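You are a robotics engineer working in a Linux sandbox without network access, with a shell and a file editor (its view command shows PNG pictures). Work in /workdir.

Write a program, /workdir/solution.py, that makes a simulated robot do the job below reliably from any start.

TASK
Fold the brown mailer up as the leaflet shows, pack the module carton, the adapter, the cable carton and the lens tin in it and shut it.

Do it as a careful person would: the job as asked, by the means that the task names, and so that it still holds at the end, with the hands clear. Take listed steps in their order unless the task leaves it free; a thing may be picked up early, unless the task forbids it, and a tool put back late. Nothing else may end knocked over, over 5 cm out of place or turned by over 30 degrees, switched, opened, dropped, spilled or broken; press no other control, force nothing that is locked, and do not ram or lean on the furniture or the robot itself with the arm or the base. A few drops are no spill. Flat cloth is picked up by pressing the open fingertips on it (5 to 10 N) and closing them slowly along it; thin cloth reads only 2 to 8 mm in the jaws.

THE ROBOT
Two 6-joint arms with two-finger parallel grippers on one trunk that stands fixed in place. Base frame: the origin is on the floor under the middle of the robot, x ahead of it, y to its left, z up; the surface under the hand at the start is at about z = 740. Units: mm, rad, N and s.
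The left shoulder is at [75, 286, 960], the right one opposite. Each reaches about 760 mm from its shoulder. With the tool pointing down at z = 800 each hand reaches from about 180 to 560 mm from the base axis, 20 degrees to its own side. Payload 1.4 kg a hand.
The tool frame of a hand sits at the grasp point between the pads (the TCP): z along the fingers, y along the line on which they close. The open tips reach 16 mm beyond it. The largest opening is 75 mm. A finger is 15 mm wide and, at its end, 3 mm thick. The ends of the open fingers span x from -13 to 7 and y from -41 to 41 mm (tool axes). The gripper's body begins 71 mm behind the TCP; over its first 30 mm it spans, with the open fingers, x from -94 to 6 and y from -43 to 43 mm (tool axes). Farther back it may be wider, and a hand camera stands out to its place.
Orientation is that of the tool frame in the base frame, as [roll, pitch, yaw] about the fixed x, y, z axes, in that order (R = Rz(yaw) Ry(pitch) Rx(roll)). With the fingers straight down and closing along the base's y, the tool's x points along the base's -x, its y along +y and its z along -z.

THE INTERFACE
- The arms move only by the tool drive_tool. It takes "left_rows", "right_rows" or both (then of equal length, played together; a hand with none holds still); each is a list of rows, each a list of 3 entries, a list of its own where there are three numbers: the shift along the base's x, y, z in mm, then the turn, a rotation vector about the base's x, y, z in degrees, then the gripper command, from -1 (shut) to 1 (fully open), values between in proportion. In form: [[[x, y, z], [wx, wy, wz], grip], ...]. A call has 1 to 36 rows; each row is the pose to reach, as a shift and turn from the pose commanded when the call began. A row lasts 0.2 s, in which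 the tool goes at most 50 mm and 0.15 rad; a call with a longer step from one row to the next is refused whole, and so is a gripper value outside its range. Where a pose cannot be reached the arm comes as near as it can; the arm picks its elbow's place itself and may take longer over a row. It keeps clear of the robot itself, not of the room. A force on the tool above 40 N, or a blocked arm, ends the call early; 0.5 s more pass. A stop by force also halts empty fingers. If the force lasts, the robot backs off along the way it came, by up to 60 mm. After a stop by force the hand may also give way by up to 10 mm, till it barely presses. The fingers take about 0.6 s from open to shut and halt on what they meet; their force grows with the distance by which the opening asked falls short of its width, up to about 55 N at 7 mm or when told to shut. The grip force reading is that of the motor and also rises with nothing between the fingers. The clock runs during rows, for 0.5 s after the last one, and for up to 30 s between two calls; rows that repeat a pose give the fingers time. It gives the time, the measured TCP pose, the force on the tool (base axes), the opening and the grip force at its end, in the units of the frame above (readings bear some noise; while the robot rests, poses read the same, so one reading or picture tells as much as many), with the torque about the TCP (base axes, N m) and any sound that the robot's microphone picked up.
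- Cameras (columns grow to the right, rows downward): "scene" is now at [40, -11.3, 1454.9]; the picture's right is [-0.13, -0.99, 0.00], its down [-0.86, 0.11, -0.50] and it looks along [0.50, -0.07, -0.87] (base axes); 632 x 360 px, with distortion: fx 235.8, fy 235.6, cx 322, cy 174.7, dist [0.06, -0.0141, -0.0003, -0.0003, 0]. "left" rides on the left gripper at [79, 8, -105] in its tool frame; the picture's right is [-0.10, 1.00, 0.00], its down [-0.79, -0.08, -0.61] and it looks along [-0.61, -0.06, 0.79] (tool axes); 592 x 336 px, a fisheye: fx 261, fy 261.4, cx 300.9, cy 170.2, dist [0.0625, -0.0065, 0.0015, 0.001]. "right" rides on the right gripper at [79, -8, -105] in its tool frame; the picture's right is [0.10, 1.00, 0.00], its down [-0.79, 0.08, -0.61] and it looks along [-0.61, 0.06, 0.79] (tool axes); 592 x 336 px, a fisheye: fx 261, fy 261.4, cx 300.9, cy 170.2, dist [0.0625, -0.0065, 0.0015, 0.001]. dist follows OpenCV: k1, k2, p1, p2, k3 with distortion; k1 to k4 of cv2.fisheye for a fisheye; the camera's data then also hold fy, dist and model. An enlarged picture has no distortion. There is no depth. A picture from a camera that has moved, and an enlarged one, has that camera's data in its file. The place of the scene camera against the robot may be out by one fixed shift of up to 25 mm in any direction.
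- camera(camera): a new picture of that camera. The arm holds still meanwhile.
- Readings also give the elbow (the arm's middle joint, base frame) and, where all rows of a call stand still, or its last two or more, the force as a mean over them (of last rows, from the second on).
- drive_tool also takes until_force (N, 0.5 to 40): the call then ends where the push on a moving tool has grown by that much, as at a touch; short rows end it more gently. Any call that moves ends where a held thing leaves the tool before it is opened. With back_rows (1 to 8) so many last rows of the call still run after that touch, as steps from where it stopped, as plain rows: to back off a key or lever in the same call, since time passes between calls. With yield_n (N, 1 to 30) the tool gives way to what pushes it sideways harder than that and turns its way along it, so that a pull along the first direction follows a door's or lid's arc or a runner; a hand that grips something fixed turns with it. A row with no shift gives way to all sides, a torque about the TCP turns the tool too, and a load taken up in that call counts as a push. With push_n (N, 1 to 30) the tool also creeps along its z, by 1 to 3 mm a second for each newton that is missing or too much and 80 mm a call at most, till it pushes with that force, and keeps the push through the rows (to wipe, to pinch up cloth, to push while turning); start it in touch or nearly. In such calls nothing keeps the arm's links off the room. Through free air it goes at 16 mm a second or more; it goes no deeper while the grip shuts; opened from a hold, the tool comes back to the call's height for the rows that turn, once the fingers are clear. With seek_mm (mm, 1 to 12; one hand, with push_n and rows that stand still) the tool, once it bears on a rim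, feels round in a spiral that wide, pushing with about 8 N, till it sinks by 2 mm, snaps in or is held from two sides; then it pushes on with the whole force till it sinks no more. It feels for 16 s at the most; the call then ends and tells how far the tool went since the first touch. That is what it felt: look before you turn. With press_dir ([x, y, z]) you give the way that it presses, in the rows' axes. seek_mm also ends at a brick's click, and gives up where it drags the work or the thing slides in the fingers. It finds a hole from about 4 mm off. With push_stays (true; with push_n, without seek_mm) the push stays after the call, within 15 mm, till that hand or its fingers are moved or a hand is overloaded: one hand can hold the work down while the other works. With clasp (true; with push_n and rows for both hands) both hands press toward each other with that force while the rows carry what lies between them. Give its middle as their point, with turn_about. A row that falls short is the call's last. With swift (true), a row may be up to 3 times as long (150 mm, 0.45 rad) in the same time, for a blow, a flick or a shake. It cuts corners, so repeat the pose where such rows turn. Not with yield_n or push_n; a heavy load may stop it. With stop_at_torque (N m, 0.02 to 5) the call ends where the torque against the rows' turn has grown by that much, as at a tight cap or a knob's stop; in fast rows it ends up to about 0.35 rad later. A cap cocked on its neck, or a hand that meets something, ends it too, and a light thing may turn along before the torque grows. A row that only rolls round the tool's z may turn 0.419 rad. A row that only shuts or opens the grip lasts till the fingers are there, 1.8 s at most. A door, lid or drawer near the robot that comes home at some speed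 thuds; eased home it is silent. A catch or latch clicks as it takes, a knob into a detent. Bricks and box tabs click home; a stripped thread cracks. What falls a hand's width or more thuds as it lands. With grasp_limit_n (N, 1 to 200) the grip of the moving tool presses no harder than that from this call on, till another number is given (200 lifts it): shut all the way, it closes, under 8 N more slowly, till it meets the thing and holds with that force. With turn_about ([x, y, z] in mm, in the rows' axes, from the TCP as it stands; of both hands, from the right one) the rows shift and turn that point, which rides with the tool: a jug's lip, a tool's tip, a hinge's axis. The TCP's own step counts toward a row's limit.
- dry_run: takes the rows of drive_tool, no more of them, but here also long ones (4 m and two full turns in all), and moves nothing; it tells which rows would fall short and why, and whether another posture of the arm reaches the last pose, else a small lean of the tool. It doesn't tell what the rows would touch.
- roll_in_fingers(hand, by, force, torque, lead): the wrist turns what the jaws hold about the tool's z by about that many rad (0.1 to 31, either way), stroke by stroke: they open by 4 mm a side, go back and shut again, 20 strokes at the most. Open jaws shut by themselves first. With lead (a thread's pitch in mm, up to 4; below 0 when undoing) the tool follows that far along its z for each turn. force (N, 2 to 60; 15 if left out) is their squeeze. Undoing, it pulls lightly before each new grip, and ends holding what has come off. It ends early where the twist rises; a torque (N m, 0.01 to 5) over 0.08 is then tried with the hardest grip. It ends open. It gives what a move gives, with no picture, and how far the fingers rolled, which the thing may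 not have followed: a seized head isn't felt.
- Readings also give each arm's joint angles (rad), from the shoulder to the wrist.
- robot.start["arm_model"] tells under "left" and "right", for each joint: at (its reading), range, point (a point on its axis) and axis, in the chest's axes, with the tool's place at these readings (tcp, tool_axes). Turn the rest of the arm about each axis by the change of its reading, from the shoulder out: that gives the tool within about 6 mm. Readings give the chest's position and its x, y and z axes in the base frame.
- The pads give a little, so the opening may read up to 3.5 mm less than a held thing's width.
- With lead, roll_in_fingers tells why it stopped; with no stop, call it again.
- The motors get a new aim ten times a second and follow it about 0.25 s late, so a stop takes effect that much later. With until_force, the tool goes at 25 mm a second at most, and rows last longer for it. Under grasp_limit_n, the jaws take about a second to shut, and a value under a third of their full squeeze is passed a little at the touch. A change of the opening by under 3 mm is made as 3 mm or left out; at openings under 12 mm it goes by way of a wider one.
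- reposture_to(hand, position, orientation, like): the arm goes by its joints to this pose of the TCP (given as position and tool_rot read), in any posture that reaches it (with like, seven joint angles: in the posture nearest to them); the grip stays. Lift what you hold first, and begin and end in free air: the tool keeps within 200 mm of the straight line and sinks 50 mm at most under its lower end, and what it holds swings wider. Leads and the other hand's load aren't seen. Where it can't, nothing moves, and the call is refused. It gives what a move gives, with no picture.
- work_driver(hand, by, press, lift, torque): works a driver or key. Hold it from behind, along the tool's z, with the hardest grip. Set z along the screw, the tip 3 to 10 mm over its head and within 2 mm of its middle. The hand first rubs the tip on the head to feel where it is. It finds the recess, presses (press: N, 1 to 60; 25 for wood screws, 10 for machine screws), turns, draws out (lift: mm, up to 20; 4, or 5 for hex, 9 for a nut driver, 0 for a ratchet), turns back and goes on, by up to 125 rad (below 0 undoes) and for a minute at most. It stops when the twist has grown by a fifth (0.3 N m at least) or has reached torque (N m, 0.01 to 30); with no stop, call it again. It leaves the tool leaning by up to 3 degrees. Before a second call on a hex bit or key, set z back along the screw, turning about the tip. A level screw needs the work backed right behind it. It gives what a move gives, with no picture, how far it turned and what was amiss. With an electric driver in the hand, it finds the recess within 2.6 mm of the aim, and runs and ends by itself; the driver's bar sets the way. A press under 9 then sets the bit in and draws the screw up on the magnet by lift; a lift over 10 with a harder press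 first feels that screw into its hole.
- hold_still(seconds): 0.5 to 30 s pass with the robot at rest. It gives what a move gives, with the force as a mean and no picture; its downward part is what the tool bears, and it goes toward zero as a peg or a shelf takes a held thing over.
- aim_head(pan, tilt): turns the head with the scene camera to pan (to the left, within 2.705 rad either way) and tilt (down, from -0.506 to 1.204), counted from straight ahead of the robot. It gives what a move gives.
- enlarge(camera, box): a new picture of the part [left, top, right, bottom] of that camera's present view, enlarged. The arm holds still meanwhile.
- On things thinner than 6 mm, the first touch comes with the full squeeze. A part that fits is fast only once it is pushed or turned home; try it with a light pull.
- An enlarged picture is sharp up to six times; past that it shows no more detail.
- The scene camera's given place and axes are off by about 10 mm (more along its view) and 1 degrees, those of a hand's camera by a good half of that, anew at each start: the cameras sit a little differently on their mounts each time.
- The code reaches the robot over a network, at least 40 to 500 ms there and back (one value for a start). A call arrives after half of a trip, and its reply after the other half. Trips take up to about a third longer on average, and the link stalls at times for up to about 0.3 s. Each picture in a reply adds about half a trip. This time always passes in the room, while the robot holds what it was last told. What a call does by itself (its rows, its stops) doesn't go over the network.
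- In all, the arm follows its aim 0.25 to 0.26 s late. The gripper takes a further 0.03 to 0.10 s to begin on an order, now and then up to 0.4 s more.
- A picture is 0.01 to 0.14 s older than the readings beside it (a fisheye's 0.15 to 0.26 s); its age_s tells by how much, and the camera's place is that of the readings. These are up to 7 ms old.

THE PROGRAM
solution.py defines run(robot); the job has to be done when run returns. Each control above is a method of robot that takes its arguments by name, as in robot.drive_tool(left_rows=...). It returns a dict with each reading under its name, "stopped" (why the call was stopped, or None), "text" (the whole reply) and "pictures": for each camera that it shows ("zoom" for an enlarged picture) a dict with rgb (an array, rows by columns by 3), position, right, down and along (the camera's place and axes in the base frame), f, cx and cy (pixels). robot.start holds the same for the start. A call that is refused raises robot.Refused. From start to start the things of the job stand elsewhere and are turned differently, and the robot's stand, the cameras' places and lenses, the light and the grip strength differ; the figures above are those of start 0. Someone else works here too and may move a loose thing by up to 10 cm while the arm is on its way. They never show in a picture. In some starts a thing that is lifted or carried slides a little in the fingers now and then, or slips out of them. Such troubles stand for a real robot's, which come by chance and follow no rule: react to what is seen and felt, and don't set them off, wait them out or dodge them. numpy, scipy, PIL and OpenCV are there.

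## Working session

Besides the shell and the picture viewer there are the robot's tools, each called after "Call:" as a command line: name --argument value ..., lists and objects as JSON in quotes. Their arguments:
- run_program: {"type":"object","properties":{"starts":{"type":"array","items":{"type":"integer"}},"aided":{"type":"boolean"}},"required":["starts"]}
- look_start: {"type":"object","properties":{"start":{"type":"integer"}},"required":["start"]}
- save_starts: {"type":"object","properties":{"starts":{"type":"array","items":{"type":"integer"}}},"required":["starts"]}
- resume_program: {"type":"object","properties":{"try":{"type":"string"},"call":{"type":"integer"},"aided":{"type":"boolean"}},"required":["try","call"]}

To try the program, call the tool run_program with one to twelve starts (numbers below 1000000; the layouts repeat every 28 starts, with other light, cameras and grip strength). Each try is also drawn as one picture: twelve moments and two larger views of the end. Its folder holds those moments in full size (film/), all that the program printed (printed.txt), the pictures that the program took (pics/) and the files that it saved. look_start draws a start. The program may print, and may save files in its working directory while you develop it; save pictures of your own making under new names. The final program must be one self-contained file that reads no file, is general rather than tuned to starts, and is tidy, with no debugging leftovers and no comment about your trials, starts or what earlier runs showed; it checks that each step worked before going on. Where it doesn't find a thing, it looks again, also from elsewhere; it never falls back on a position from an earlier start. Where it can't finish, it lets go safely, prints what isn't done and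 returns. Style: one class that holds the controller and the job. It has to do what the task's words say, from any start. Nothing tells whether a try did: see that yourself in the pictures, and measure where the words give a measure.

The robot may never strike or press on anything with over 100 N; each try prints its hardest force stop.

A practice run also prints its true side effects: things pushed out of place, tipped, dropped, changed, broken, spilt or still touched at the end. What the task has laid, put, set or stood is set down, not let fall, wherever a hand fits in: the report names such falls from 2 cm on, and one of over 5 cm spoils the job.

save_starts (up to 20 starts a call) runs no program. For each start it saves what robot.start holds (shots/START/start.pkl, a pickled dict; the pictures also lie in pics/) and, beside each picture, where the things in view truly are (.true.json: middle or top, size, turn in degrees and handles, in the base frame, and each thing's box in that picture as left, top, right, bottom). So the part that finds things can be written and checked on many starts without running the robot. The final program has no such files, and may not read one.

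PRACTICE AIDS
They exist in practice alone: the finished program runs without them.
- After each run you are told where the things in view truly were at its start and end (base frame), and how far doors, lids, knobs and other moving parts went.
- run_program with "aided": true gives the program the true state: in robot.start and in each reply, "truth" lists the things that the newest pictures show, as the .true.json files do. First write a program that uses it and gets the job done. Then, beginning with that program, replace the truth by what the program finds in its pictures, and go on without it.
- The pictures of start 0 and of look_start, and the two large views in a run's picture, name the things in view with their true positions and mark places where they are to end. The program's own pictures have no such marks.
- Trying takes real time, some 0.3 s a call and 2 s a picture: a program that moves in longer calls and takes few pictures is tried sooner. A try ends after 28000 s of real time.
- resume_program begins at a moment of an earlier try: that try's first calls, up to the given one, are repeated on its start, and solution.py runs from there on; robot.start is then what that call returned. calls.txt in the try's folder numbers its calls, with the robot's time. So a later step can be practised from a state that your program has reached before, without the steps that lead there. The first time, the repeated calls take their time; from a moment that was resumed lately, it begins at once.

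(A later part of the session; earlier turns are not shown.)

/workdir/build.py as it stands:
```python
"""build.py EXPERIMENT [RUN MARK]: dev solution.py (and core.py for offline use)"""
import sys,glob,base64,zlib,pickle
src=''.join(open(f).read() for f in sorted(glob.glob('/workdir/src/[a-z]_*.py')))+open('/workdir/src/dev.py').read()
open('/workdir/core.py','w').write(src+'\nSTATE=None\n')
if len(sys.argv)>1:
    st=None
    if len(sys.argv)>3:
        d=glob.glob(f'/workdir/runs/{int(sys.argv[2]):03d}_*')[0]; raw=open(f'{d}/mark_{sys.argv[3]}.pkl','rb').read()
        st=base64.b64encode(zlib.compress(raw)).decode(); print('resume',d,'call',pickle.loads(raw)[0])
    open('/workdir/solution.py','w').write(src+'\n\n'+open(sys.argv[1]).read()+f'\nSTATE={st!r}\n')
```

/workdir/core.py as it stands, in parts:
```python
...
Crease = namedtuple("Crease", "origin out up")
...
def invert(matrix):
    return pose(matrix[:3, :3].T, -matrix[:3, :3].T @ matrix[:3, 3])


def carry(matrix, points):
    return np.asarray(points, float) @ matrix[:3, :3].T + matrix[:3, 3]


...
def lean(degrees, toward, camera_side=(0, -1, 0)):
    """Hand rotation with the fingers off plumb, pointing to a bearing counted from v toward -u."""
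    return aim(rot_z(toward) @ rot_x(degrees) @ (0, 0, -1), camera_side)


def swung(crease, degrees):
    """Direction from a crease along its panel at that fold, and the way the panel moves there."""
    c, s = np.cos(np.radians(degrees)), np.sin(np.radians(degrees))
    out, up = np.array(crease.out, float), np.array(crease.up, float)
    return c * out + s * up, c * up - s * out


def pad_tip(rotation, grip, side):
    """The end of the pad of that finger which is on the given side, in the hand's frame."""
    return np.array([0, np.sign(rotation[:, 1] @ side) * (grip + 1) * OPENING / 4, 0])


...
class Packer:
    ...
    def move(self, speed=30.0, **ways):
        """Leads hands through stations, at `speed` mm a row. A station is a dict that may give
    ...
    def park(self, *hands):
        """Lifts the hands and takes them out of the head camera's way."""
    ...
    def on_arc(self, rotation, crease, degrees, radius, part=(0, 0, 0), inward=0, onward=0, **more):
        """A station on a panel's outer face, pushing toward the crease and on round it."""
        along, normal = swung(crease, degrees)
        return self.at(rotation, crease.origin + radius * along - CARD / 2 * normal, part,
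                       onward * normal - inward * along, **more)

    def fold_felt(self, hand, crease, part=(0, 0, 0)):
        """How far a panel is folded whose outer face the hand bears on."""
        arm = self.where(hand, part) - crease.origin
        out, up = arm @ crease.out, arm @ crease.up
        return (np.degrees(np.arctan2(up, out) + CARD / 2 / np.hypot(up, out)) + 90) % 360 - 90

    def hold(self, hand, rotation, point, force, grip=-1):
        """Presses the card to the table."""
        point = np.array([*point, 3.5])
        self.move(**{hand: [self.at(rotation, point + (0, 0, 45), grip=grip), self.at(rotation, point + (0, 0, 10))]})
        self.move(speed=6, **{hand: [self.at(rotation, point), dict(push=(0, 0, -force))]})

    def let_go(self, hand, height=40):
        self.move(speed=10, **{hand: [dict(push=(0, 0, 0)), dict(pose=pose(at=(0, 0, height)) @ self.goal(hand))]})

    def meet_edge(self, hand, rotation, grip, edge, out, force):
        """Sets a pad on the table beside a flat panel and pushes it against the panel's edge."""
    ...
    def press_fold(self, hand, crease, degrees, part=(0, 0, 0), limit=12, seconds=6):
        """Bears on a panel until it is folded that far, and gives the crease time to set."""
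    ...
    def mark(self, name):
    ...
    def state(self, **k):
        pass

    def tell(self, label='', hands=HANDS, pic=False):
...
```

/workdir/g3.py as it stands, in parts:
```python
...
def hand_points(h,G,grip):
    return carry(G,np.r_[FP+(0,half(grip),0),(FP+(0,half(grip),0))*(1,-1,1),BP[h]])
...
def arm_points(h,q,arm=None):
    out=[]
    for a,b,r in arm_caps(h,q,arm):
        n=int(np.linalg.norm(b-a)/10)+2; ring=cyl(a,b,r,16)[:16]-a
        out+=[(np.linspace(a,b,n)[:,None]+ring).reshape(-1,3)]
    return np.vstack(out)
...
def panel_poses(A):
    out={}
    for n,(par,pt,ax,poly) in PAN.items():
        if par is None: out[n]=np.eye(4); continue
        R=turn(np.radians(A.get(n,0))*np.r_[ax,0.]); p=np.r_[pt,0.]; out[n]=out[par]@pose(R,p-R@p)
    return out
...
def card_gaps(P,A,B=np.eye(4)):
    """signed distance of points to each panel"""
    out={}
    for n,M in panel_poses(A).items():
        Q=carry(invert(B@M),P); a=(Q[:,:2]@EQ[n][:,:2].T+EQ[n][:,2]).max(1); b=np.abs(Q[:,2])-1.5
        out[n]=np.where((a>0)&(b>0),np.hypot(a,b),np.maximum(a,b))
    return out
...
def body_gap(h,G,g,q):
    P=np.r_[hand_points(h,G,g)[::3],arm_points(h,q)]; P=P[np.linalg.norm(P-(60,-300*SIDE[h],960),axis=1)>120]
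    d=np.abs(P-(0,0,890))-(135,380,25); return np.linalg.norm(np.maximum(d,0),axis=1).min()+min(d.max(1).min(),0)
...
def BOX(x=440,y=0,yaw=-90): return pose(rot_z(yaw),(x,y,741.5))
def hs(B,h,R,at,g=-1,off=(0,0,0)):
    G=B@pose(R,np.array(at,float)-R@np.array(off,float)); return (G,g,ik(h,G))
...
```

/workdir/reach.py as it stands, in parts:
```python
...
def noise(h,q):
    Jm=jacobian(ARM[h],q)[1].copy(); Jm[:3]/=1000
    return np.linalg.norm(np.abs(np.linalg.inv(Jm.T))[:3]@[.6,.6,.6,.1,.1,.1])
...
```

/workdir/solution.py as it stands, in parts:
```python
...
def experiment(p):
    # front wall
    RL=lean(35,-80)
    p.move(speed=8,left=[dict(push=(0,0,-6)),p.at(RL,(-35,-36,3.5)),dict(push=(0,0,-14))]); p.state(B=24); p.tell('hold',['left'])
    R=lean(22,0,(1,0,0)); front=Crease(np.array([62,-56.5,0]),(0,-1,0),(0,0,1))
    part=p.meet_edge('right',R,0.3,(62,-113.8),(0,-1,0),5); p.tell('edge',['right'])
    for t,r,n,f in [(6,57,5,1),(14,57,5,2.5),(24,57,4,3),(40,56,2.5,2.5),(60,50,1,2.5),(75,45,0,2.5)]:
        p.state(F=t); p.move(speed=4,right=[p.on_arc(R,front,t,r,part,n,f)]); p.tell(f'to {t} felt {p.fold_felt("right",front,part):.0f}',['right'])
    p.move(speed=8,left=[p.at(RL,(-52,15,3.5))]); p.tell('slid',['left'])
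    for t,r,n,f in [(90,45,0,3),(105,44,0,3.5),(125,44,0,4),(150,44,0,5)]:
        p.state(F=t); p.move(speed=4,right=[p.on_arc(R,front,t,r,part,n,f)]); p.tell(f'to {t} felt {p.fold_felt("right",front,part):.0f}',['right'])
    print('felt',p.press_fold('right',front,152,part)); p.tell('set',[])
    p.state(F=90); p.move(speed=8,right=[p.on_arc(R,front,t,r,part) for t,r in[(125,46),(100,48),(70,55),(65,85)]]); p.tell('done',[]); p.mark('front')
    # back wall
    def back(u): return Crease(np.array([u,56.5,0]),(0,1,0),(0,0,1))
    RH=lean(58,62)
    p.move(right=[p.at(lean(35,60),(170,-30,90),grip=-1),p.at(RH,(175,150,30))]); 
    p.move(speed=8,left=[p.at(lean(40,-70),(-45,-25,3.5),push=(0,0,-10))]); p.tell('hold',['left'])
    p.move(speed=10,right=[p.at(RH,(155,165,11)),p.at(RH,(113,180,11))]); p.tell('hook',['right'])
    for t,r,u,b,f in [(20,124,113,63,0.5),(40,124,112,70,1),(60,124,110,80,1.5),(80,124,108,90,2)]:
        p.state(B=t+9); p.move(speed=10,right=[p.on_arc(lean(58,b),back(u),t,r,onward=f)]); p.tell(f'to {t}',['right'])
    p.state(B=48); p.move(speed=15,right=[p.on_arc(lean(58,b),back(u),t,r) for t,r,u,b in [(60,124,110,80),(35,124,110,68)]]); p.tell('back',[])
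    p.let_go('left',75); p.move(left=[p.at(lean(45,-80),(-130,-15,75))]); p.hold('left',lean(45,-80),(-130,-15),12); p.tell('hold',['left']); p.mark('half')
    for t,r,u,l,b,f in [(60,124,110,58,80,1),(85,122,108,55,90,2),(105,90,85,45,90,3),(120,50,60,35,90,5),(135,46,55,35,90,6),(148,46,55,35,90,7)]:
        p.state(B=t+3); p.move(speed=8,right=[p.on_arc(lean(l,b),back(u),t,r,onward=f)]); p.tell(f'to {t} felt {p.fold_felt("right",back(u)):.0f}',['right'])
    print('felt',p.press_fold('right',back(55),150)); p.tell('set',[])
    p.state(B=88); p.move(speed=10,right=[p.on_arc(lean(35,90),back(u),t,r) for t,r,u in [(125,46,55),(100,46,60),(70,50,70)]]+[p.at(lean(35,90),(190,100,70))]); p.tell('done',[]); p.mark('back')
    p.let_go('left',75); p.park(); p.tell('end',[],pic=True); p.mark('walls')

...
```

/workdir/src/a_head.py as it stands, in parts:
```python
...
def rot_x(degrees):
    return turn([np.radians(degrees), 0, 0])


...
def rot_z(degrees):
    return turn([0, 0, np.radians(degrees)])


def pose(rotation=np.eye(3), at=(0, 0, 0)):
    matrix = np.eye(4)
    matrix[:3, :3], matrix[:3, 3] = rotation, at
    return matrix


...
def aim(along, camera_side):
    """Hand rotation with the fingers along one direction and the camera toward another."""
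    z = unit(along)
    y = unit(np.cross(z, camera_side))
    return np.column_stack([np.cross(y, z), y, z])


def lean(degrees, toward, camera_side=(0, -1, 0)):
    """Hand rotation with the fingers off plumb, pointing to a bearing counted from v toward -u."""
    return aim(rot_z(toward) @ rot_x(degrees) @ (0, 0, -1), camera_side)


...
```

View /workdir/tmp/a.png

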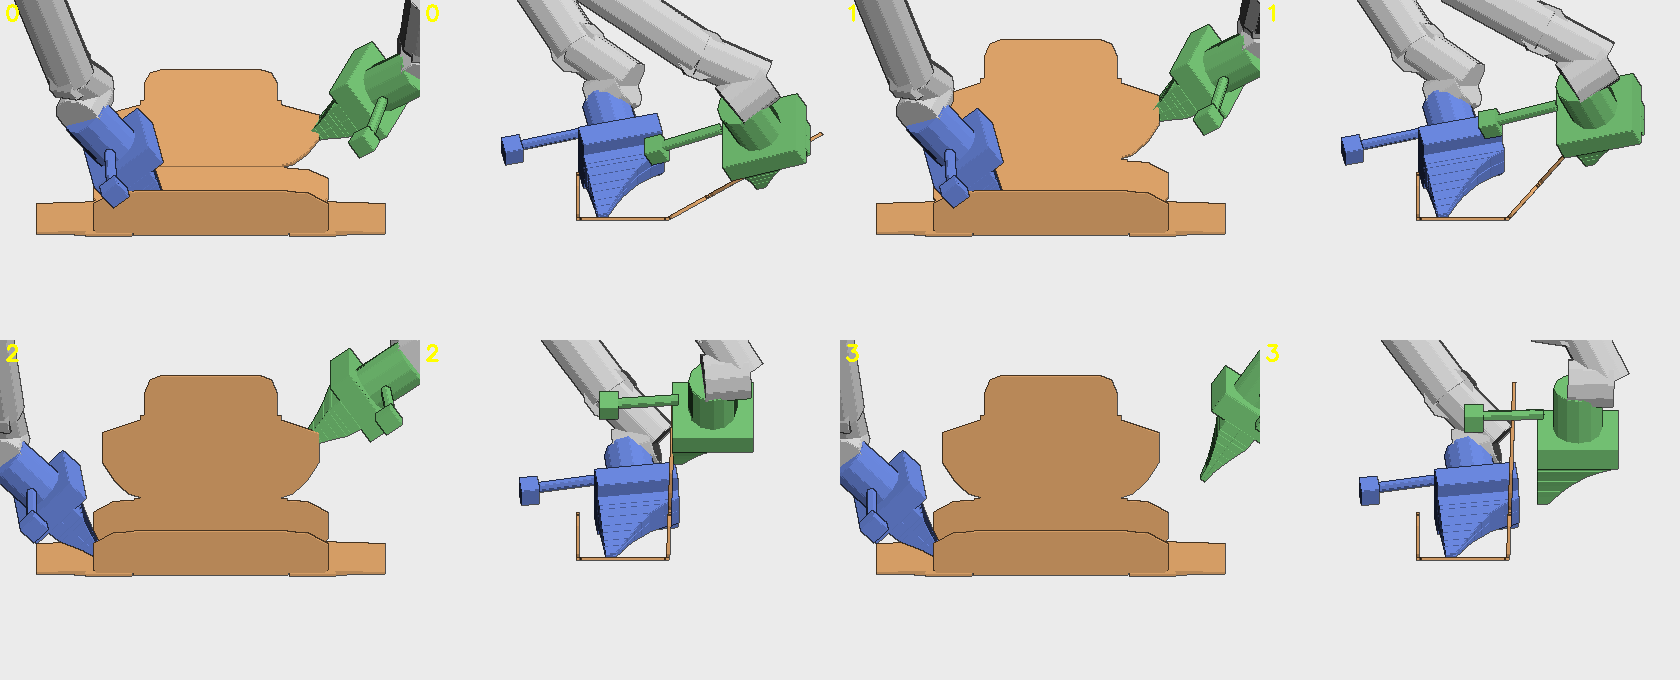

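Call:
resume_program --try "runs/022_start4" --call 51 --aided true

```text
start 4: the program ran to its end; ended at 194 s after 39 calls; force stops 0; side effects: none; picture: runs/023_start4/film.png
truly, at the start (base frame, mm): brown mailer middle [469.0, -13.0, 741.0], turned -95.0 degrees; module carton middle [560.0, 412.0, 752.0], turned -91.0 degrees; brown mailer inside top [473.0, -14.0, 743.0], turned -95.0 degrees; adapter middle [460.0, 298.0, 749.0], turned -128.0 degrees; cable carton middle [516.0, -383.0, 748.0], turned 75.0 degrees; lens tin middle [606.0, -279.0, 750.0], turned -121.0 degrees; brown mailer left front ear middle [395.0, 113.0, 741.0], turned to -0.0 degrees (shut 90.0, open 0.0); brown mailer left inner wall middle [486.0, 177.0, 741.0], turned to 0.0 degrees (shut 90.0, open 0.0); brown mailer left wall top middle [483.0, 146.0, 741.0], turned to 0.0 degrees (shut 90.0, open 0.0); brown mailer left outer wall middle [480.0, 114.0, 741.0], turned to -0.0 degrees (shut 90.0, open 0.0); brown mailer front wall middle [384.0, -6.0, 741.0], turned to 0.0 degrees (shut 90.0, open 0.0); brown mailer left back ear middle [563.0, 98.0, 741.0], turned to 0.0 degrees (shut 90.0, open 0.0); brown mailer back wall middle [554.0, -21.0, 741.0], turned to -0.0 degrees (shut 90.0, open 0.0); brown mailer right front ear middle [374.0, -125.0, 741.0], turned to -0.0 degrees (shut 90.0, open 0.0); brown mailer left lid wing middle [648.0, 79.0, 741.0], turned to 0.0 degrees (shut 90.0, open 0.0); brown mailer right inner wall middle [451.0, -204.0, 741.0], turned to 0.0 degrees (shut 90.0, open 0.0)
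truly, at the end (base frame, mm): brown mailer middle [410.0, -19.0, 742.0], turned -89.0 degrees; module carton middle [560.0, 412.0, 752.0], turned -91.0 degrees; brown mailer inside top [414.0, -19.0, 743.0], turned -89.0 degrees; adapter middle [460.0, 298.0, 749.0], turned -128.0 degrees; cable carton middle [516.0, -383.0, 748.0], turned 75.0 degrees; lens tin middle [606.0, -279.0, 750.0], turned -121.0 degrees; power lead middle [455.0, 507.0, 742.0]; brown mailer right inner wall middle [415.0, -210.0, 743.0], turned to 0.4 degrees (shut 90.0, open 0.0); brown mailer right front ear middle [329.0, -141.0, 742.0], turned to 0.1 degrees (shut 90.0, open 0.0); brown mailer right wall top middle [414.0, -179.0, 742.0], turned to 0.3 degrees (shut 90.0, open 0.0); brown mailer left inner wall middle [405.0, 173.0, 742.0], turned to 0.1 degrees (shut 90.0, open 0.0); power lead middle [455.0, 602.0, 742.0]; brown mailer right outer wall middle [413.0, -146.0, 742.0], turned to 0.6 degrees (shut 90.0, open 0.0); brown mailer left wall top middle [405.0, 141.0, 742.0], turned to 0.3 degrees (shut 90.0, open 0.0); brown mailer left front ear middle [322.0, 99.0, 742.0], turned to 1.3 degrees (shut 90.0, open 0.0); brown mailer left outer wall middle [406.0, 109.0, 741.0], turned to -0.0 degrees (shut 90.0, open 0.0)
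truly, parts that move: brown mailer left front ear turns from 90 (shut) to 0 (open) degrees: -0 at the start, -0 to 2.6 on the way, 1.3 at the end; brown mailer left inner wall turns from 90 (shut) to 0 (open) degrees: 0 at the start, 0 to 0.1 on the way, 0.1 at the end; brown mailer left wall top turns from 90 (shut) to 0 (open) degrees: 0 at the start, -0.1 to 0.3 on the way, 0.3 at the end; brown mailer left outer wall turns from 90 (shut) to 0 (open) degrees: -0 at the start, -0 to 2.7 on the way, -0 at the end; brown mailer front wall turns from 90 (shut) to 0 (open) degrees: 0 at the start, -0.1 to 11.2 on the way, 0.2 at the end; brown mailer left back ear turns from 90 (shut) to 0 (open) degrees: 0 at the start, 0 to 0.2 on the way, 0.2 at the end; brown mailer back wall turns from 90 (shut) to 0 (open) degrees: -0 at the start, -0 to 51.6 on the way, 18.5 at the end; brown mailer right front ear turns from 90 (shut) to 0 (open) degrees: -0 at the start, -0 to 0.1 on the way, 0.1 at the end
4] err[9.6,-17.5,-3.1] F[3,-5,13]
[62] to 90 felt 109: B=22 box[417.0,-19.0,741.0] -86 t0 | r at[57.5,-18.1,61.1] err[-4.6,16.9,6.9] F[-1,0,0]
[63] to 105 felt 121: B=22 box[417.0,-19.0,741.0] -86 t0 | r at[58.5,-6.3,59.7] err[-3.5,17.4,7.6] F[1,-2,0]
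[64] to 125 felt 137: B=22 box[417.0,-19.0,741.0] -86 t0 | r at[57.4,5.8,49.2] err[-4.6,15.4,3.0] F[3,-5,0]
[65] to 150 felt 161: B=22 box[417.0,-19.0,741.0] -86 t0 | r at[59.8,8.0,25.6] err[-2.2,4.3,-7.0] F[-2,1,-2]
[65]    short -8.7 5.0
felt 161.50024011219998
[66] set: B=22 box[417.0,-19.0,741.0] -86 t0
[67] done: B=22 box[417.0,-18.0,741.0] -86 t0
MARK front call 67 clock 138.1
[69] hold: B=22 box[417.0,-18.0,741.0] -86 t0 | l at[-44.0,-8.9,2.3] err[1.0,16.1,-1.2] F[3,5,4]
[70] hook: B=22 box[417.0,-18.0,741.0] -86 t0 | r at[114.3,179.6,10.8] err[1.3,-0.4,-0.2] F[0,-4,1]
[71] to 20: B=28 rW=3 box[417.0,-18.0,741.0] -86 t0 | r at[113.6,169.0,35.7] err[0.6,-4.5,-5.3] F[-1,0,-2]
[72] to 40: B=41 L=2 lO=1 lfe=1 rW=11 box[418.0,-17.0,743.0] -85 t1 | r at[114.9,148.0,66.5] err[2.9,-4.5,-12.0] F[0,2,-4]
[73] to 60: B=49 L=3 lO=3 lfe=3 rW=29 box[415.0,-19.0,746.0] -87 t3 | r at[113.4,116.5,95.3] err[3.4,-3.3,-11.3] F[2,10,-7]
[74] to 80: B=18 lO=1 lfe=1 rW=24 box[410.0,-19.0,741.0] -89 t0 | r at[105.6,71.7,122.1] err[-2.4,-7.8,0.2] F[0,-3,1]
[75] back: B=18 L=-1 lO=1 lfe=1 rW=24 box[410.0,-19.0,741.0] -89 t0
[79] hold: B=18 L=-1 lfe=1 rW=24 box[410.0,-19.0,741.0] -89 t0 | l at[-133.1,-18.2,0.7] err[-3.1,-3.2,-2.8] F[0,1,12]
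MARK half call 79 clock 164.7
[80] to 60 felt 62: B=18 L=-1 lfe=1 rW=24 box[410.0,-19.0,741.0] -89 t0 | r at[108.9,116.7,110.3] err[-1.1,-3.1,3.6] F[-2,-9,1]
[81] to 85 felt 90: lfe=1 rW=24 box[410.0,-19.0,741.0] -89 t0 | r at[105.9,57.8,121.2] err[-2.1,-10.9,-0.2] F[0,3,-1]
[82] to 105 felt 118: B=18 lfe=1 box[410.0,-19.0,741.0] -89 t0 | r at[85.5,15.2,82.5] err[0.5,-19.5,-4.8] F[0,5,-1]
[83] to 120 felt 152: B=18 lfe=1 box[410.0,-19.0,741.0] -89 t0 | r at[64.5,2.4,30.8] err[4.5,-30.4,-13.3] F[2,-2,1]
[84] to 135 felt 170: lfe=1 box[410.0,-19.0,741.0] -89 t0 | r at[64.7,-11.0,13.2] err[9.6,-36.0,-20.5] F[0,2,2]
[85] to 148 felt 179: lfe=1 box[410.0,-19.0,741.0] -89 t0 | r at[68.4,-15.6,2.7] err[13.4,-33.8,-23.0] F[-1,4,0]
[85]    short -29.03 7.0
felt 179.03400913856717
[86] set: lfe=1 box[410.0,-19.0,741.0] -89 t0
[87] done: lfe=1 rW=24 box[410.0,-19.0,741.0] -89 t0
MARK back call 87 clock 187.8
[90] end: lfe=1 box[410.0,-19.0,742.0] -89 t0
MARK walls call 90 clock 193.8
real time 70 cpu 1
```

```bash
cd /workdir && head -10 runs/023_start4/printed.txt | cut -c1-200
```

```text
[52] hold: B=23 F=1 box[411.0,-16.0,741.0] -89 t0 | l at[-43.4,-9.6,1.1] err[-8.4,26.4,-2.4] F[-2,6,12]
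[54] edge: B=23 F=1 box[411.0,-16.0,741.0] -89 t0 | r at[62.1,-91.5,4.5] err[0.1,-0.6,-3.7] F[3,-5,0]
[55] to 6 felt 6: B=22 F=9 box[413.0,-17.0,741.0] -88 t0 | r at[64.5,-88.0,13.2] err[2.5,2.5,-0.6] F[1,-3,-3]
[56] to 14 felt 16: B=22 F=11 box[417.0,-19.0,742.0] -86 t0 | r at[68.4,-83.3,22.0] err[6.4,5.9,0.4] F[1,-3,-4]
[57] to 24 felt 56: B=22 box[417.0,-19.0,741.0] -86 t0 | r at[51.9,-60.0,46.7] err[-10.2,26.3,15.6] F[0,-1,-4]
[58] to 40 felt 63: B=22 box[417.0,-19.0,741.0] -86 t0 | r at[55.0,-58.6,55.2] err[-7.0,18.8,11.1] F[0,0,-1]
[59] to 60 felt 79: B=22 box[417.0,-19.0,741.0] -86 t0 | r at[57.2,-45.1,58.8] err[-4.8,14.8,7.0] F[4,-4,0]
[60] to 75 felt 94: B=22 box[417.0,-19.0,741.0] -86 t0 | r at[57.9,-32.1,58.9] err[-4.1,14.6,6.6] F[2,-2,-1]
[61] slid: B=22 box[417.0,-19.0,741.0] -86 t0 | l at[-42.4,-2.5,0.4] err[9.6,-17.5,-3.1] F[3,-5,13]
[62] to 90 felt 109: B=22 box[417.0,-19.0,741.0] -86 t0 | r at[57.5,-18.1,61.1] err[-4.6,16.9,6.9] F[-1,0,0]
```

```bash
cd /workdir && cat > x.py <<'E'
def experiment(p):
    # floor lift and front wall
    U=60
    p.hold('left',lean(36,-88,(-1,0,0)),(-35,84),15); p.tell('hold',['left'])
    R=lean(25,0,(1,0,0)); back=Crease(np.array([U,56.5,0]),(0,-1,0),(0,0,1))
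    part=p.meet_edge('right',R,0.0,(U,-113.8),(0,-1,0),3.5); p.tell('edge',['right'])
    for t,r,n,f in [(3,170,3.5,0.5),(8,170,3.5,1),(16,169,3,1.5),(30,168,2.5,1.5),(45,166,1.5,1.5),(58,160,0.5,1.5),(60,146,0.5,1.5)]:
        p.move(speed=5 if t<10 else 9,right=[p.on_arc(R,back,t,r,part,n,f)]); p.tell(f'to {t}',['right'])
    def pinch(floor,wall,**k):
        at=back.origin+113*swung(back,floor)[0]+33*swung(back,wall)[0]
        return p.at(lean(90-wall,0,(1,0,0)),at,**k)
    p.move(speed=8,right=[pinch(59,65,grip=-1,rows=5),dict(rows=2)]); p.tell(f'pinch {p.reading["right_finger_gap"]}',['right'])
    for a,b in [(45,70),(30,76),(15,83)]:
        p.move(speed=10,right=[pinch(a,b,push=(0,0,-1))]); p.tell(f'down {a}',['right'])
    p.move(speed=8,right=[pinch(0,90,push=(0,0,-3))]); p.state(F=90); p.tell('down',['right'])
    p.let_go('left',60); p.state(B=22)
    p.move(left=[p.at(lean(35,-80),(-52,15,60))]); p.hold('left',lean(35,-80),(-52,15),13); p.tell('hold'); p.mark('upright')
    R=lean(10,0,(1,0,0)); front=Crease(np.array([U,-56.5,0]),(0,-1,0),(0,0,1)); part=pad_tip(R,0,(0,-1,0))
    p.move(speed=8,right=[p.on_arc(R,front,88,36,part,0,1,grip=0,rows=4)]); p.tell('open',['right'])
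    for t,r,n,f in [(90,45,0,2.5),(105,44,0,3),(125,44,0,4),(148,44,0,5)]:
        p.state(F=t); p.move(speed=5,right=[p.on_arc(R,front,t,r,part,n,f)]); p.tell(f'to {t} felt {p.fold_felt("right",front,part):.0f}',['right'])
    print('felt',p.press_fold('right',front,152,part)); p.tell('set',[])
    p.state(F=90); p.move(speed=8,right=[p.on_arc(R,front,t,r,part) for t,r in[(125,46),(100,48),(70,55),(65,85)]]); p.tell('done',[]); p.mark('front')
    # back wall
    def back(u): return Crease(np.array([u,56.5,0]),(0,1,0),(0,0,1))
    p.move(right=[p.at(lean(35,50),(150,-30,110),grip=-1),p.at(lean(58,45),(130,190,110))]); 
    p.let_go('left',30); p.hold('left',lean(42,-70),(-50,-20),10); p.tell('hold',['left'])
    p.move(speed=10,right=[p.on_arc(lean(58,45),back(115),14,190),p.on_arc(lean(58,48),back(105),9,190),p.on_arc(lean(58,52),back(58),9,190)]); p.tell('hook',['right'])
    for t,r,u,b,f in [(22,188,58,56,0.3),(42,186,58,66,0.7),(62,184,58,78,1),(85,182,58,90,1.3)]:
        p.state(B=t+5); p.move(speed=12,right=[p.on_arc(lean(58,b),back(u),t,r,onward=f)]); p.tell(f'to {t}',['right'])
    p.state(B=48); p.move(speed=15,right=[p.on_arc(lean(58,b),back(u),t,r) for t,r,u,b in [(60,184,58,78),(35,186,58,64)]]); p.tell('back',[])
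    p.let_go('left',75); p.move(left=[p.at(lean(45,-80),(-130,-15,75))]); p.hold('left',lean(45,-80),(-130,-15),12); p.tell('hold',['left']); p.mark('half')
    for t,r,u,l,b,f in [(60,184,58,58,78,0.7),(85,182,58,55,90,1.2),(105,175,55,45,90,1.5),(112,100,55,35,90,2.5),(120,48,55,35,90,5),(135,46,55,35,90,6),(148,46,55,35,90,7)]:
        p.state(B=t+3); p.move(speed=10,right=[p.on_arc(lean(l,b),back(u),t,r,onward=f)]); p.tell(f'to {t} felt {p.fold_felt("right",back(u)):.0f}',['right'])
    print('felt',p.press_fold('right',back(55),150)); p.tell('set',[])
    p.state(B=88); p.move(speed=10,right=[p.on_arc(lean(35,90),back(u),t,r) for t,r,u in [(125,46,55),(100,46,60),(70,50,70)]]+[p.at(lean(35,80),(190,100,70))]); p.tell('done',[]); p.mark('back')
    p.let_go('left',75); p.park(); p.tell('end',[],pic=True); p.mark('walls')
E
python3 build.py x.py 16 edge && python3 fake.py v | cut -c1-150
```

```text
resume /workdir/runs/016_start4 call 35
0 l19 [ 0.4  1.   1.2  0.6  1.  -1. ]  l: r: hands 406 cmd 406 body 73
1 l7 [ 0.4  1.   1.2  0.6  1.  -1. ]  l:B=-1.5(z0) table=1.4  r: hands 411 cmd 448 body 64
2 r16 [ 1.   0.5  2.2  0.2  1.9 -0.7]  l:B=-1.5(z0) table=1.4  r: hands 138 cmd 116 body 64
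3 r12 [ 1.   0.6  2.2  0.2  1.9 -0.7]  l:B=-1.5(z0) table=1.4  r:F=-0.0(z0) table=-0.8  hands 129 cmd 90 body 64
4 r3 [ 1.   0.5  2.2  0.2  1.9 -0.7]  l:B=-1.5(z0) table=1.4  r: hands 127 cmd 90 body 64
5 r4 [ 1.   0.5  2.2  0.3  1.9 -0.7]  l:B=-1.5(z0) table=1.4  r: hands 125 cmd 94 body 64
6 r3 [ 0.9  0.4  2.1  0.4  1.9 -0.7]  l:B=-1.5(z0) table=1.4  r: hands 118 cmd 98 body 64
7 r5 [ 0.9  0.4  2.   0.5  1.9 -0.8]  l:B=-1.5(z0) table=1.4  r: hands 103 cmd 98 body 64
8 r6 [ 0.8  0.4  1.9  0.6  1.9 -0.8]  l:B=-1.5(z0) table=1.4  r: hands 86 cmd 82 body 64
9 r5 [ 0.8  0.4  1.7  0.7  1.9 -0.9]  l:B=-1.5(z0) table=1.4  r: hands 72 cmd 70 body 64
10 r2 [ 0.8  0.4  1.7  0.7  1.9 -0.9]  l:B=-1.5(z0) table=1.4  r: hands 61 cmd 63 body 64
11 r7 [ 0.8  0.4  1.8  0.6  1.9 -0.9]  l:B=-1.5(z0) table=1.4  r: hands 74 cmd 73 body 64
12 r3 [ 0.8  0.4  1.8  0.7  1.8 -0.9]  l:B=-1.5(z0) table=1.4  r: hands 81 cmd 86 body 64
13 r3 [ 0.8  0.5  1.8  0.7  1.7 -0.9]  l:B=-1.5(z0) table=1.4  r: hands 72 cmd 87 body 64
14 r3 [ 0.8  0.6  1.7  0.8  1.7 -0.9]  l:B=-1.5(z0) table=1.4  r: hands 61 cmd 76 body 64
15 r5 [ 0.7  0.7  1.6  0.8  1.6 -0.9]  l:B=-1.5(z0) table=1.4  r: hands 51 cmd 42 body 64
16 l9 [ 0.4  0.9  1.2  0.8  1.  -1. ]  l: r:F=-1.5(z0)  hands 45 cmd 40 body 82
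17 l15 [0.4 0.7 1.6 0.5 1.1 0.5]  l: r:F=-1.5(z0)  hands 35 cmd 43 body 93
18 l3 [0.4 0.8 1.6 0.4 1.1 0.5]  l: r:F=-1.5(z0)  hands 35 cmd 41 body 88
19 l7 [0.4 0.9 1.6 0.3 1.1 0.5]  l:floor=-0.2(z0)  r:F=-1.5(z0)  hands 38 cmd 73 body 80
20 r4 [ 0.8  0.6  1.7  0.7  1.7 -0.9]  l:floor=-0.2(z0)  r:F=1.3(z0)  hands 39 cmd 78 body 80
21 r3 [ 0.7  0.6  1.7  0.7  1.7 -0.9]  l:floor=-0.2(z0)  r:F=0.0(z0)  hands 42 cmd 87 body 80
22 r3 [ 0.7  0.7  1.7  0.7  1.7 -0.9]  l:floor=-0.2(z0)  r:F=0.0(z0)  hands 38 cmd 80 body 80
23 r4 [ 0.7  0.7  1.6  0.7  1.7 -0.9]  l:floor=-0.2(z0)  r:F=-0.0(z0)  hands 34 cmd 75 body 80
24 r5 [ 0.7  0.8  1.6  0.7  1.7 -1. ]  l:floor=-0.2(z0)  r:F=-0.0(z0)  hands 29 cmd 64 body 80
[0]    short 3.99 4.99
25 r1 [ 0.7  0.8  1.6  0.7  1.7 -1. ]  l:floor=-0.2(z0)  r:F=-0.0(z0)  hands 29 cmd 64 body 80
[0]    short 3.99 5.63
26 r1 [ 0.7  0.8  1.6  0.7  1.7 -1. ]  l:floor=-0.2(z0)  r:F=-0.0(z0)  hands 29 cmd 63 body 80
[0]    short 3.99 6.27
27 r1 [ 0.7  0.8  1.6  0.7  1.7 -1. ]  l:floor=-0.2(z0)  r:F=-0.0(z0)  hands 29 cmd 63 body 80
[0]    short 3.99 6.9
28 r1 [ 0.7  0.8  1.6  0.7  1.7 -1. ]  l:floor=-0.2(z0)  r:F=-0.0(z0)  hands 29 cmd 62 body 80
[0]    short 3.99 7.54
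29 r1 [ 0.7  0.8  1.6  0.7  1.7 -1. ]  l:floor=-0.2(z0)  r:F=-0.0(z0)  hands 29 cmd 62 body 80
felt 148.00656784348777
30 r16 [ 0.8  0.5  1.8  0.7  1.7 -0.8]  l:floor=-0.2(z0)  r: hands 76 cmd 117 body 80
31 r25 [ 0.1  0.8  1.6 -0.1  1.   0.6]  l:floor=-0.2(z0)  r: hands 212 cmd 251 body 80
32 l6 [0.4 0.8 1.6 0.4 1.1 0.5]  l: r: hands 213 cmd 215 body 93
33 l4 [ 0.4  0.7  2.  -0.1  1.1  0.6]  l: r: hands 237 cmd 243 body 95
34 l6 [ 0.4  0.7  2.  -0.1  1.1  0.6]  l:floor=-1.0(z-0)  r: hands 238 cmd 271 body 93
35 r16 [0.2 1.3 1.  0.1 1.  0.7]  l:floor=-1.0(z-0)  r:L=-0.1(z-56) K=-1.4(z-49) rW=0.5(z-91)  hands 191 cmd 208 body 59
36 r4 [0.2 1.2 1.  0.2 0.9 0.6]  l:floor=-1.0(z-0)  r:K=-1.5(z-27)  hands 191 cmd 222 body 68
37 r6 [0.1 1.1 1.  0.4 0.8 0.6]  l:floor=-1.0(z-0)  r:K=-1.4(z-23)  hands 195 cmd 229 body 77
38 r6 [0.1 1.  1.  0.7 0.6 0.4]  l:floor=-1.0(z-0)  r:K=-1.4(z-26)  hands 172 cmd 215 body 83
39 r7 [0.2 0.9 1.1 1.  0.6 0.2]  l:floor=-1.0(z-0) lW=-0.9(z-68)  r: hands 159 cmd 200 body 91
40 r12 [0.1 1.1 0.9 0.4 0.8 0.6]  l:floor=-1.0(z-0)  r: hands 205 cmd 232 body 70
41 l10 [0.4 0.5 2.  0.1 1.1 0.6]  l: r: hands 202 cmd 203 body 70
42 l3 [0.1 0.6 1.9 0.4 0.8 0.3]  l: r: hands 266 cmd 263 body 70
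43 l3 [0.1 0.7 2.  0.2 0.8 0.3]  l: r: hands 259 cmd 257 body 70
44 l6 [0.1 0.8 2.  0.2 0.8 0.3]  l:lO=-0.6(z0)  r: hands 259 cmd 278 body 70
45 r9 [0.1 1.  0.9 0.7 0.6 0.4]  l:lO=-0.6(z0)  r:K=-1.5(z-20)  hands 241 cmd 272 body 80
46 r9 [0.2 0.9 1.1 1.  0.6 0.2]  l:lO=-0.6(z0)  r: hands 236 cmd 266 body 90
47 r7 [0.2 0.6 1.5 0.9 0.8 0.3]  l:lO=-0.6(z0)  r: hands 226 cmd 253 body 92
48 r8 [0.3 0.8 1.5 0.8 1.  0.3]  l:lO=-0.6(z0)  r:L=-0.9(z0)  hands 203 cmd 228 body 92
49 r6 [0.3 0.9 1.4 0.7 1.  0.3]  l:lO=-0.6(z0)  r:B=-1.5(z-1) L=1.9(z-7)  hands 189 cmd 229 body 84
50 r2 [0.3 0.9 1.5 0.6 1.  0.3]  l:lO=-0.6(z0)  r:B=-1.4(z-3)  hands 186 cmd 226 body 85
51 r2 [0.3 0.9 1.5 0.6 1.  0.3]  l:lO=-0.6(z0)  r:B=-1.5(z0)  hands 184 cmd 227 body 85
[0]    short 2.01 7.0
felt 147.9908342737861
52 r23 [-0.   1.   1.1  1.   1.  -0. ]  l:lO=-0.6(z0)  r: hands 339 cmd 367 body 83
53 l11 [0.1 0.6 1.9 0.4 0.8 0.3]  l: r: hands 333 cmd 334 body 83
54 l11 [-0.4 -0.1  1.9  1.4  1.6 -0.4] r11 [-0.4 -0.1  1.9  1.3  1.6 -0.5]  l: r: hands 527 cmd 526 body 110
ok 55
```

```bash
cd /workdir && python3 - <<'E'
s=open('g3.py').read()
s=s.replace("if par is None: out[n]=np.eye(4); continue","if par is None:\n            R=rot_x(-A.get('tilt',0)); p=np.array([0,56.5,0]); out[n]=pose(R,p-R@p); continue")
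open('g3.py','w').write(s)
s=open('src/a_head.py').read()
s=s.replace('''def lean(degrees, toward, camera_side=(0, -1, 0)):
    """Hand rotation with the fingers off plumb, pointing to a bearing counted from v toward -u."""
    return aim(rot_z(toward) @ rot_x(degrees) @ (0, 0, -1), camera_side)''','''def lean(degrees, toward, camera_side=None):
    """Hand rotation with the fingers off plumb, pointing to a bearing counted from v toward -u.
    The camera is level with the fingers on the robot's side, if no other side is given."""
    if camera_side is None:
        camera_side = rot_z(toward) @ (-np.sign(toward), 0, 0)
    return aim(rot_z(toward) @ rot_x(degrees) @ (0, 0, -1), camera_side)''')
open('src/a_head.py','w').write(s)
s=open('x.py').read()
s=s.replace("p.move(speed=5 if t<10","p.state(tilt=t,B=t); p.move(speed=5 if t<10").replace("p.move(speed=10,right=[pinch(a,b","p.state(tilt=a,B=a,F=b-a); p.move(speed=10,right=[pinch(a,b").replace("p.move(speed=8,right=[pinch(0,90","p.state(tilt=0,B=0,F=90); p.move(speed=8,right=[pinch(0,90")
s=s.replace("lean(42,-70),(-50,-20)","lean(42,-70),(-50,-24)").replace("(148,44,0,5)","(150,44,0,5)")
open('x.py','w').write(s)
E
python3 build.py x.py 16 edge && python3 fake.py v | cut -c1-150 | sed -n '8,22p;30,50p'
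```

```text
resume /workdir/runs/016_start4 call 35
7 r5 [ 0.9  0.4  2.   0.5  1.9 -0.8]  l:B=-1.5(z0) table=1.4  r:F=-0.9(z-2)  hands 103 cmd 98 body 64
8 r6 [ 0.8  0.4  1.9  0.6  1.9 -0.8]  l:B=-1.5(z0) table=1.4  r:F=-1.1(z-3)  hands 86 cmd 82 body 64
9 r5 [ 0.8  0.4  1.7  0.7  1.9 -0.9]  l:B=-1.5(z0) table=1.4  r:F=-1.1(z-9)  hands 72 cmd 70 body 64
10 r2 [ 0.8  0.4  1.7  0.7  1.9 -0.9]  l:B=-1.5(z0) table=1.4  r:F=-1.5(z-17)  hands 61 cmd 63 body 64
11 r7 [ 0.8  0.4  1.8  0.6  1.9 -0.9]  l:B=-1.5(z0) table=1.4  r:F=-1.5(z-10)  hands 74 cmd 73 body 64
12 r3 [ 0.8  0.4  1.8  0.7  1.8 -0.9]  l:B=-1.5(z0) table=1.4  r:F=-1.5(z-21)  hands 81 cmd 86 body 64
13 r3 [ 0.8  0.5  1.8  0.7  1.7 -0.9]  l:B=-1.5(z0) table=1.4  r:F=-1.5(z-21)  hands 72 cmd 87 body 64
14 r3 [ 0.8  0.6  1.7  0.8  1.7 -0.9]  l:B=-1.5(z0) table=1.4  r:F=-1.5(z0)  hands 61 cmd 76 body 64
15 r5 [ 0.7  0.7  1.6  0.8  1.6 -0.9]  l:B=-1.5(z0) table=1.4  r:F=-1.5(z0)  hands 51 cmd 42 body 64
16 l9 [ 0.4  0.9  1.2  0.8  1.  -1. ]  l: r:F=-1.5(z0)  hands 45 cmd 40 body 82
17 l16 [0.4 0.7 1.6 0.5 1.1 0.6]  l: r:F=-1.5(z0)  hands 38 cmd 45 body 93
18 l3 [0.4 0.9 1.7 0.4 1.1 0.6]  l: r:F=-1.5(z0)  hands 38 cmd 44 body 88
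19 l7 [0.4 0.9 1.7 0.3 1.1 0.6]  l:floor=0.3(z0)  r:F=-1.5(z0)  hands 40 cmd 75 body 80
20 r4 [ 0.8  0.6  1.7  0.7  1.7 -0.9]  l:floor=0.3(z0)  r:F=1.3(z0)  hands 41 cmd 80 body 80
21 r3 [ 0.7  0.6  1.7  0.7  1.7 -0.9]  l:floor=0.3(z0)  r:F=0.0(z0)  hands 45 cmd 90 body 80
27 l6 [0.4 0.8 1.6 0.4 1.1 0.6]  l: r: hands 207 cmd 209 body 93
28 l4 [ 0.4  0.7  2.1 -0.1  1.1  0.9]  l:lfe=-1.0(z-82)  r: hands 232 cmd 236 body 94
29 l6 [ 0.4  0.7  2.1 -0.2  1.1  0.9]  l:floor=-0.0(z0) lfe=-1.3(z-88)  r: hands 236 cmd 272 body 93
30 r16 [0.1 1.3 1.  0.  0.9 1. ]  l:floor=-0.0(z0) lfe=-1.3(z-88)  r:L=1.2(z-55) K=-1.0(z-48) rW=-1.2(z-95)  hands 188 cmd 215 body 58
31 r4 [0.1 1.2 1.  0.1 0.9 1. ]  l:floor=-0.0(z0) lfe=-1.3(z-88)  r:K=-1.5(z-19)  hands 198 cmd 236 body 67
32 r6 [0.1 1.1 1.  0.4 0.8 0.8]  l:floor=-0.0(z0) lfe=-1.3(z-88)  r:K=-1.5(z-21)  hands 210 cmd 247 body 77
33 r6 [0.1 1.  1.  0.7 0.6 0.5]  l:floor=-0.0(z0) lfe=-1.3(z-88)  r:K=-1.4(z-30)  hands 193 cmd 234 body 83
34 r7 [0.2 0.9 1.1 1.  0.6 0.2]  l:floor=-0.0(z0) lfe=-1.3(z-88) lW=-1.5(z-82)  r: hands 179 cmd 214 body 91
35 r12 [0.1 1.1 1.  0.4 0.8 0.8]  l:floor=-0.0(z0) lfe=-1.3(z-88)  r: hands 217 cmd 249 body 70
36 l10 [0.4 0.5 2.1 0.1 1.1 0.9]  l: r: hands 205 cmd 204 body 70
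37 l3 [0.1 0.6 1.9 0.4 0.8 0.4]  l: r: hands 269 cmd 267 body 70
38 l3 [0.1 0.8 2.  0.2 0.8 0.4]  l: r: hands 264 cmd 264 body 70
39 l6 [0.1 0.8 2.  0.2 0.8 0.4]  l:lO=-0.1(z0)  r: hands 264 cmd 285 body 70
40 r9 [0.1 1.  0.9 0.7 0.6 0.5]  l:lO=-0.1(z0)  r:K=-1.5(z-17)  hands 250 cmd 279 body 80
41 r9 [0.2 0.9 1.1 1.  0.6 0.2]  l:lO=-0.1(z0)  r: hands 244 cmd 273 body 90
42 r7 [0.2 0.6 1.5 0.9 0.8 0.3]  l:lO=-0.1(z0)  r: hands 226 cmd 253 body 92
43 r8 [0.3 0.8 1.5 0.8 1.  0.3]  l:lO=-0.1(z0)  r:L=-0.9(z0)  hands 204 cmd 228 body 92
44 r6 [0.3 0.9 1.4 0.7 1.  0.3]  l:lO=-0.1(z0)  r:B=-1.5(z-1) L=1.9(z-7)  hands 190 cmd 229 body 84
45 r2 [0.3 0.9 1.5 0.6 1.  0.3]  l:lO=-0.1(z0)  r:B=-1.4(z-3)  hands 186 cmd 226 body 85
46 r2 [0.3 0.9 1.5 0.6 1.  0.3]  l:lO=-0.1(z0)  r:B=-1.5(z0)  hands 184 cmd 226 body 85
[0]    short 2.01 7.0
```

```bash
cd /workdir && cat > opt.py <<'E'
"""search hand orientations that clear the card in several states"""
from g3 import *
from reach import noise
def clearance(h,R,at,grip,states,B,part=(0,0,0),skip=('floor',),tipfree=6):
    G,g,q=hs(B,h,R,at,grip,part)
    if q is None: return -99,'noik',None
    H=hand_points(h,G,g); far=carry(invert(G),H)[:,2]<-tipfree
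    P=np.r_[H[far][::2],arm_points(h,q)]; best=(body_gap(h,G,g,q)-30,'body')
    deep=carry(invert(G),P)[:,2]<-30
    best=min(best,(P[deep][:,2].min()-740,'table'))
    for A in states:
        for n,d in card_gaps(P,A,B).items():
            if n in skip: d=d[deep]
            best=min(best,(d.min(),n))
    return best[0],best[1],q
def search(h,at,states,leans,bears,rolls=(0,),grip=-1,xs=(410,440),top=6,**k):
    out=[]
    for l in leans:
        for b in bears:
            for r in rolls:
                R=lean(l,b)@rot_z(r); res=[clearance(h,R,at,grip,states,BOX(x),**k) for x in xs]
                c=min(res,key=lambda t:t[0])
                if c[2] is not None: out.append((round(c[0],1),c[1],l,b,r,np.round(c[2],1).tolist(),round(noise(h,c[2]))))
    print(h,at)
    for o in sorted(out,reverse=True)[:top]: print('  ',*o)
E
cat > t2.py <<'E'
from opt import *
search('left',(-40,90,3),[dict(tilt=t,B=t,F=5) for t in (0,60,78)],(20,30,40),(-80,-90,-100),(0,90,-90),skip=('B',))
for at in [(-50,-15,3),(-30,-10,3),(-70,-15,3)]:
  search('left',at,[dict(F=90,B=t) for t in (30,95)],(20,30,40,50),(-30,-50,-70,-90),(0,45,90,-45,-90),top=4)
E
python3 t2.py
```

```text
left (-40, 90, 3)
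   11.6 F 40 -100 90 [0.4, 1.0, 1.2, 0.7, 0.9, -1.3] 9
   11.6 B 30 -100 -90 [0.3, 1.1, 1.2, 0.8, 1.1, 1.7] 9
   11.5 floor 20 -100 -90 [0.3, 1.1, 1.2, 0.8, 1.2, 1.7] 9
   7.4 F 30 -100 90 [0.4, 1.1, 1.1, 0.8, 1.1, -1.3] 10
   5.4 floor 20 -90 90 [0.5, 1.1, 1.1, 0.8, 1.3, -1.0] 10
   4.0 floor 30 -90 90 [0.4, 1.0, 1.3, 0.6, 1.1, -1.1] 9
left (-50, -15, 3)
   7.0 lfe 40 -90 90 [0.5, 0.7, 2.0, 0.1, 1.0, -1.0] 7
   5.6 L 30 -70 90 [0.5, 0.7, 1.9, 0.2, 1.2, -0.6] 7
   4.4 lW 20 -70 -45 [0.4, 0.7, 1.9, 0.3, 1.3, 1.6] 7
   2.6 lW 40 -50 45 [0.5, 0.6, 2.3, -0.4, 1.3, 0.5] 7
left (-30, -10, 3)
   5.6 F 40 -70 90 [0.6, 0.6, 2.1, -0.2, 1.2, -0.5] 7
   4.6 K 40 -90 90 [0.5, 0.8, 1.8, 0.2, 1.0, -1.0] 7
   2.0 lfe 50 -90 90 [0.4, 0.7, 2.0, -0.1, 0.8, -0.9] 7
   0.6 L 30 -70 90 [0.6, 0.7, 1.8, 0.2, 1.3, -0.6] 7
left (-70, -15, 3)
   11.6 K 30 -90 90 [0.5, 0.6, 1.9, 0.3, 1.1, -1.0] 7
   11.4 lW 20 -70 -45 [0.4, 0.7, 1.9, 0.3, 1.3, 1.5] 7
   10.9 lO 20 -90 -90 [0.4, 0.7, 2.0, 0.3, 1.2, 2.0] 7
   9.8 lfe 40 -90 90 [0.4, 0.6, 2.0, 0.2, 0.9, -1.1] 7
```

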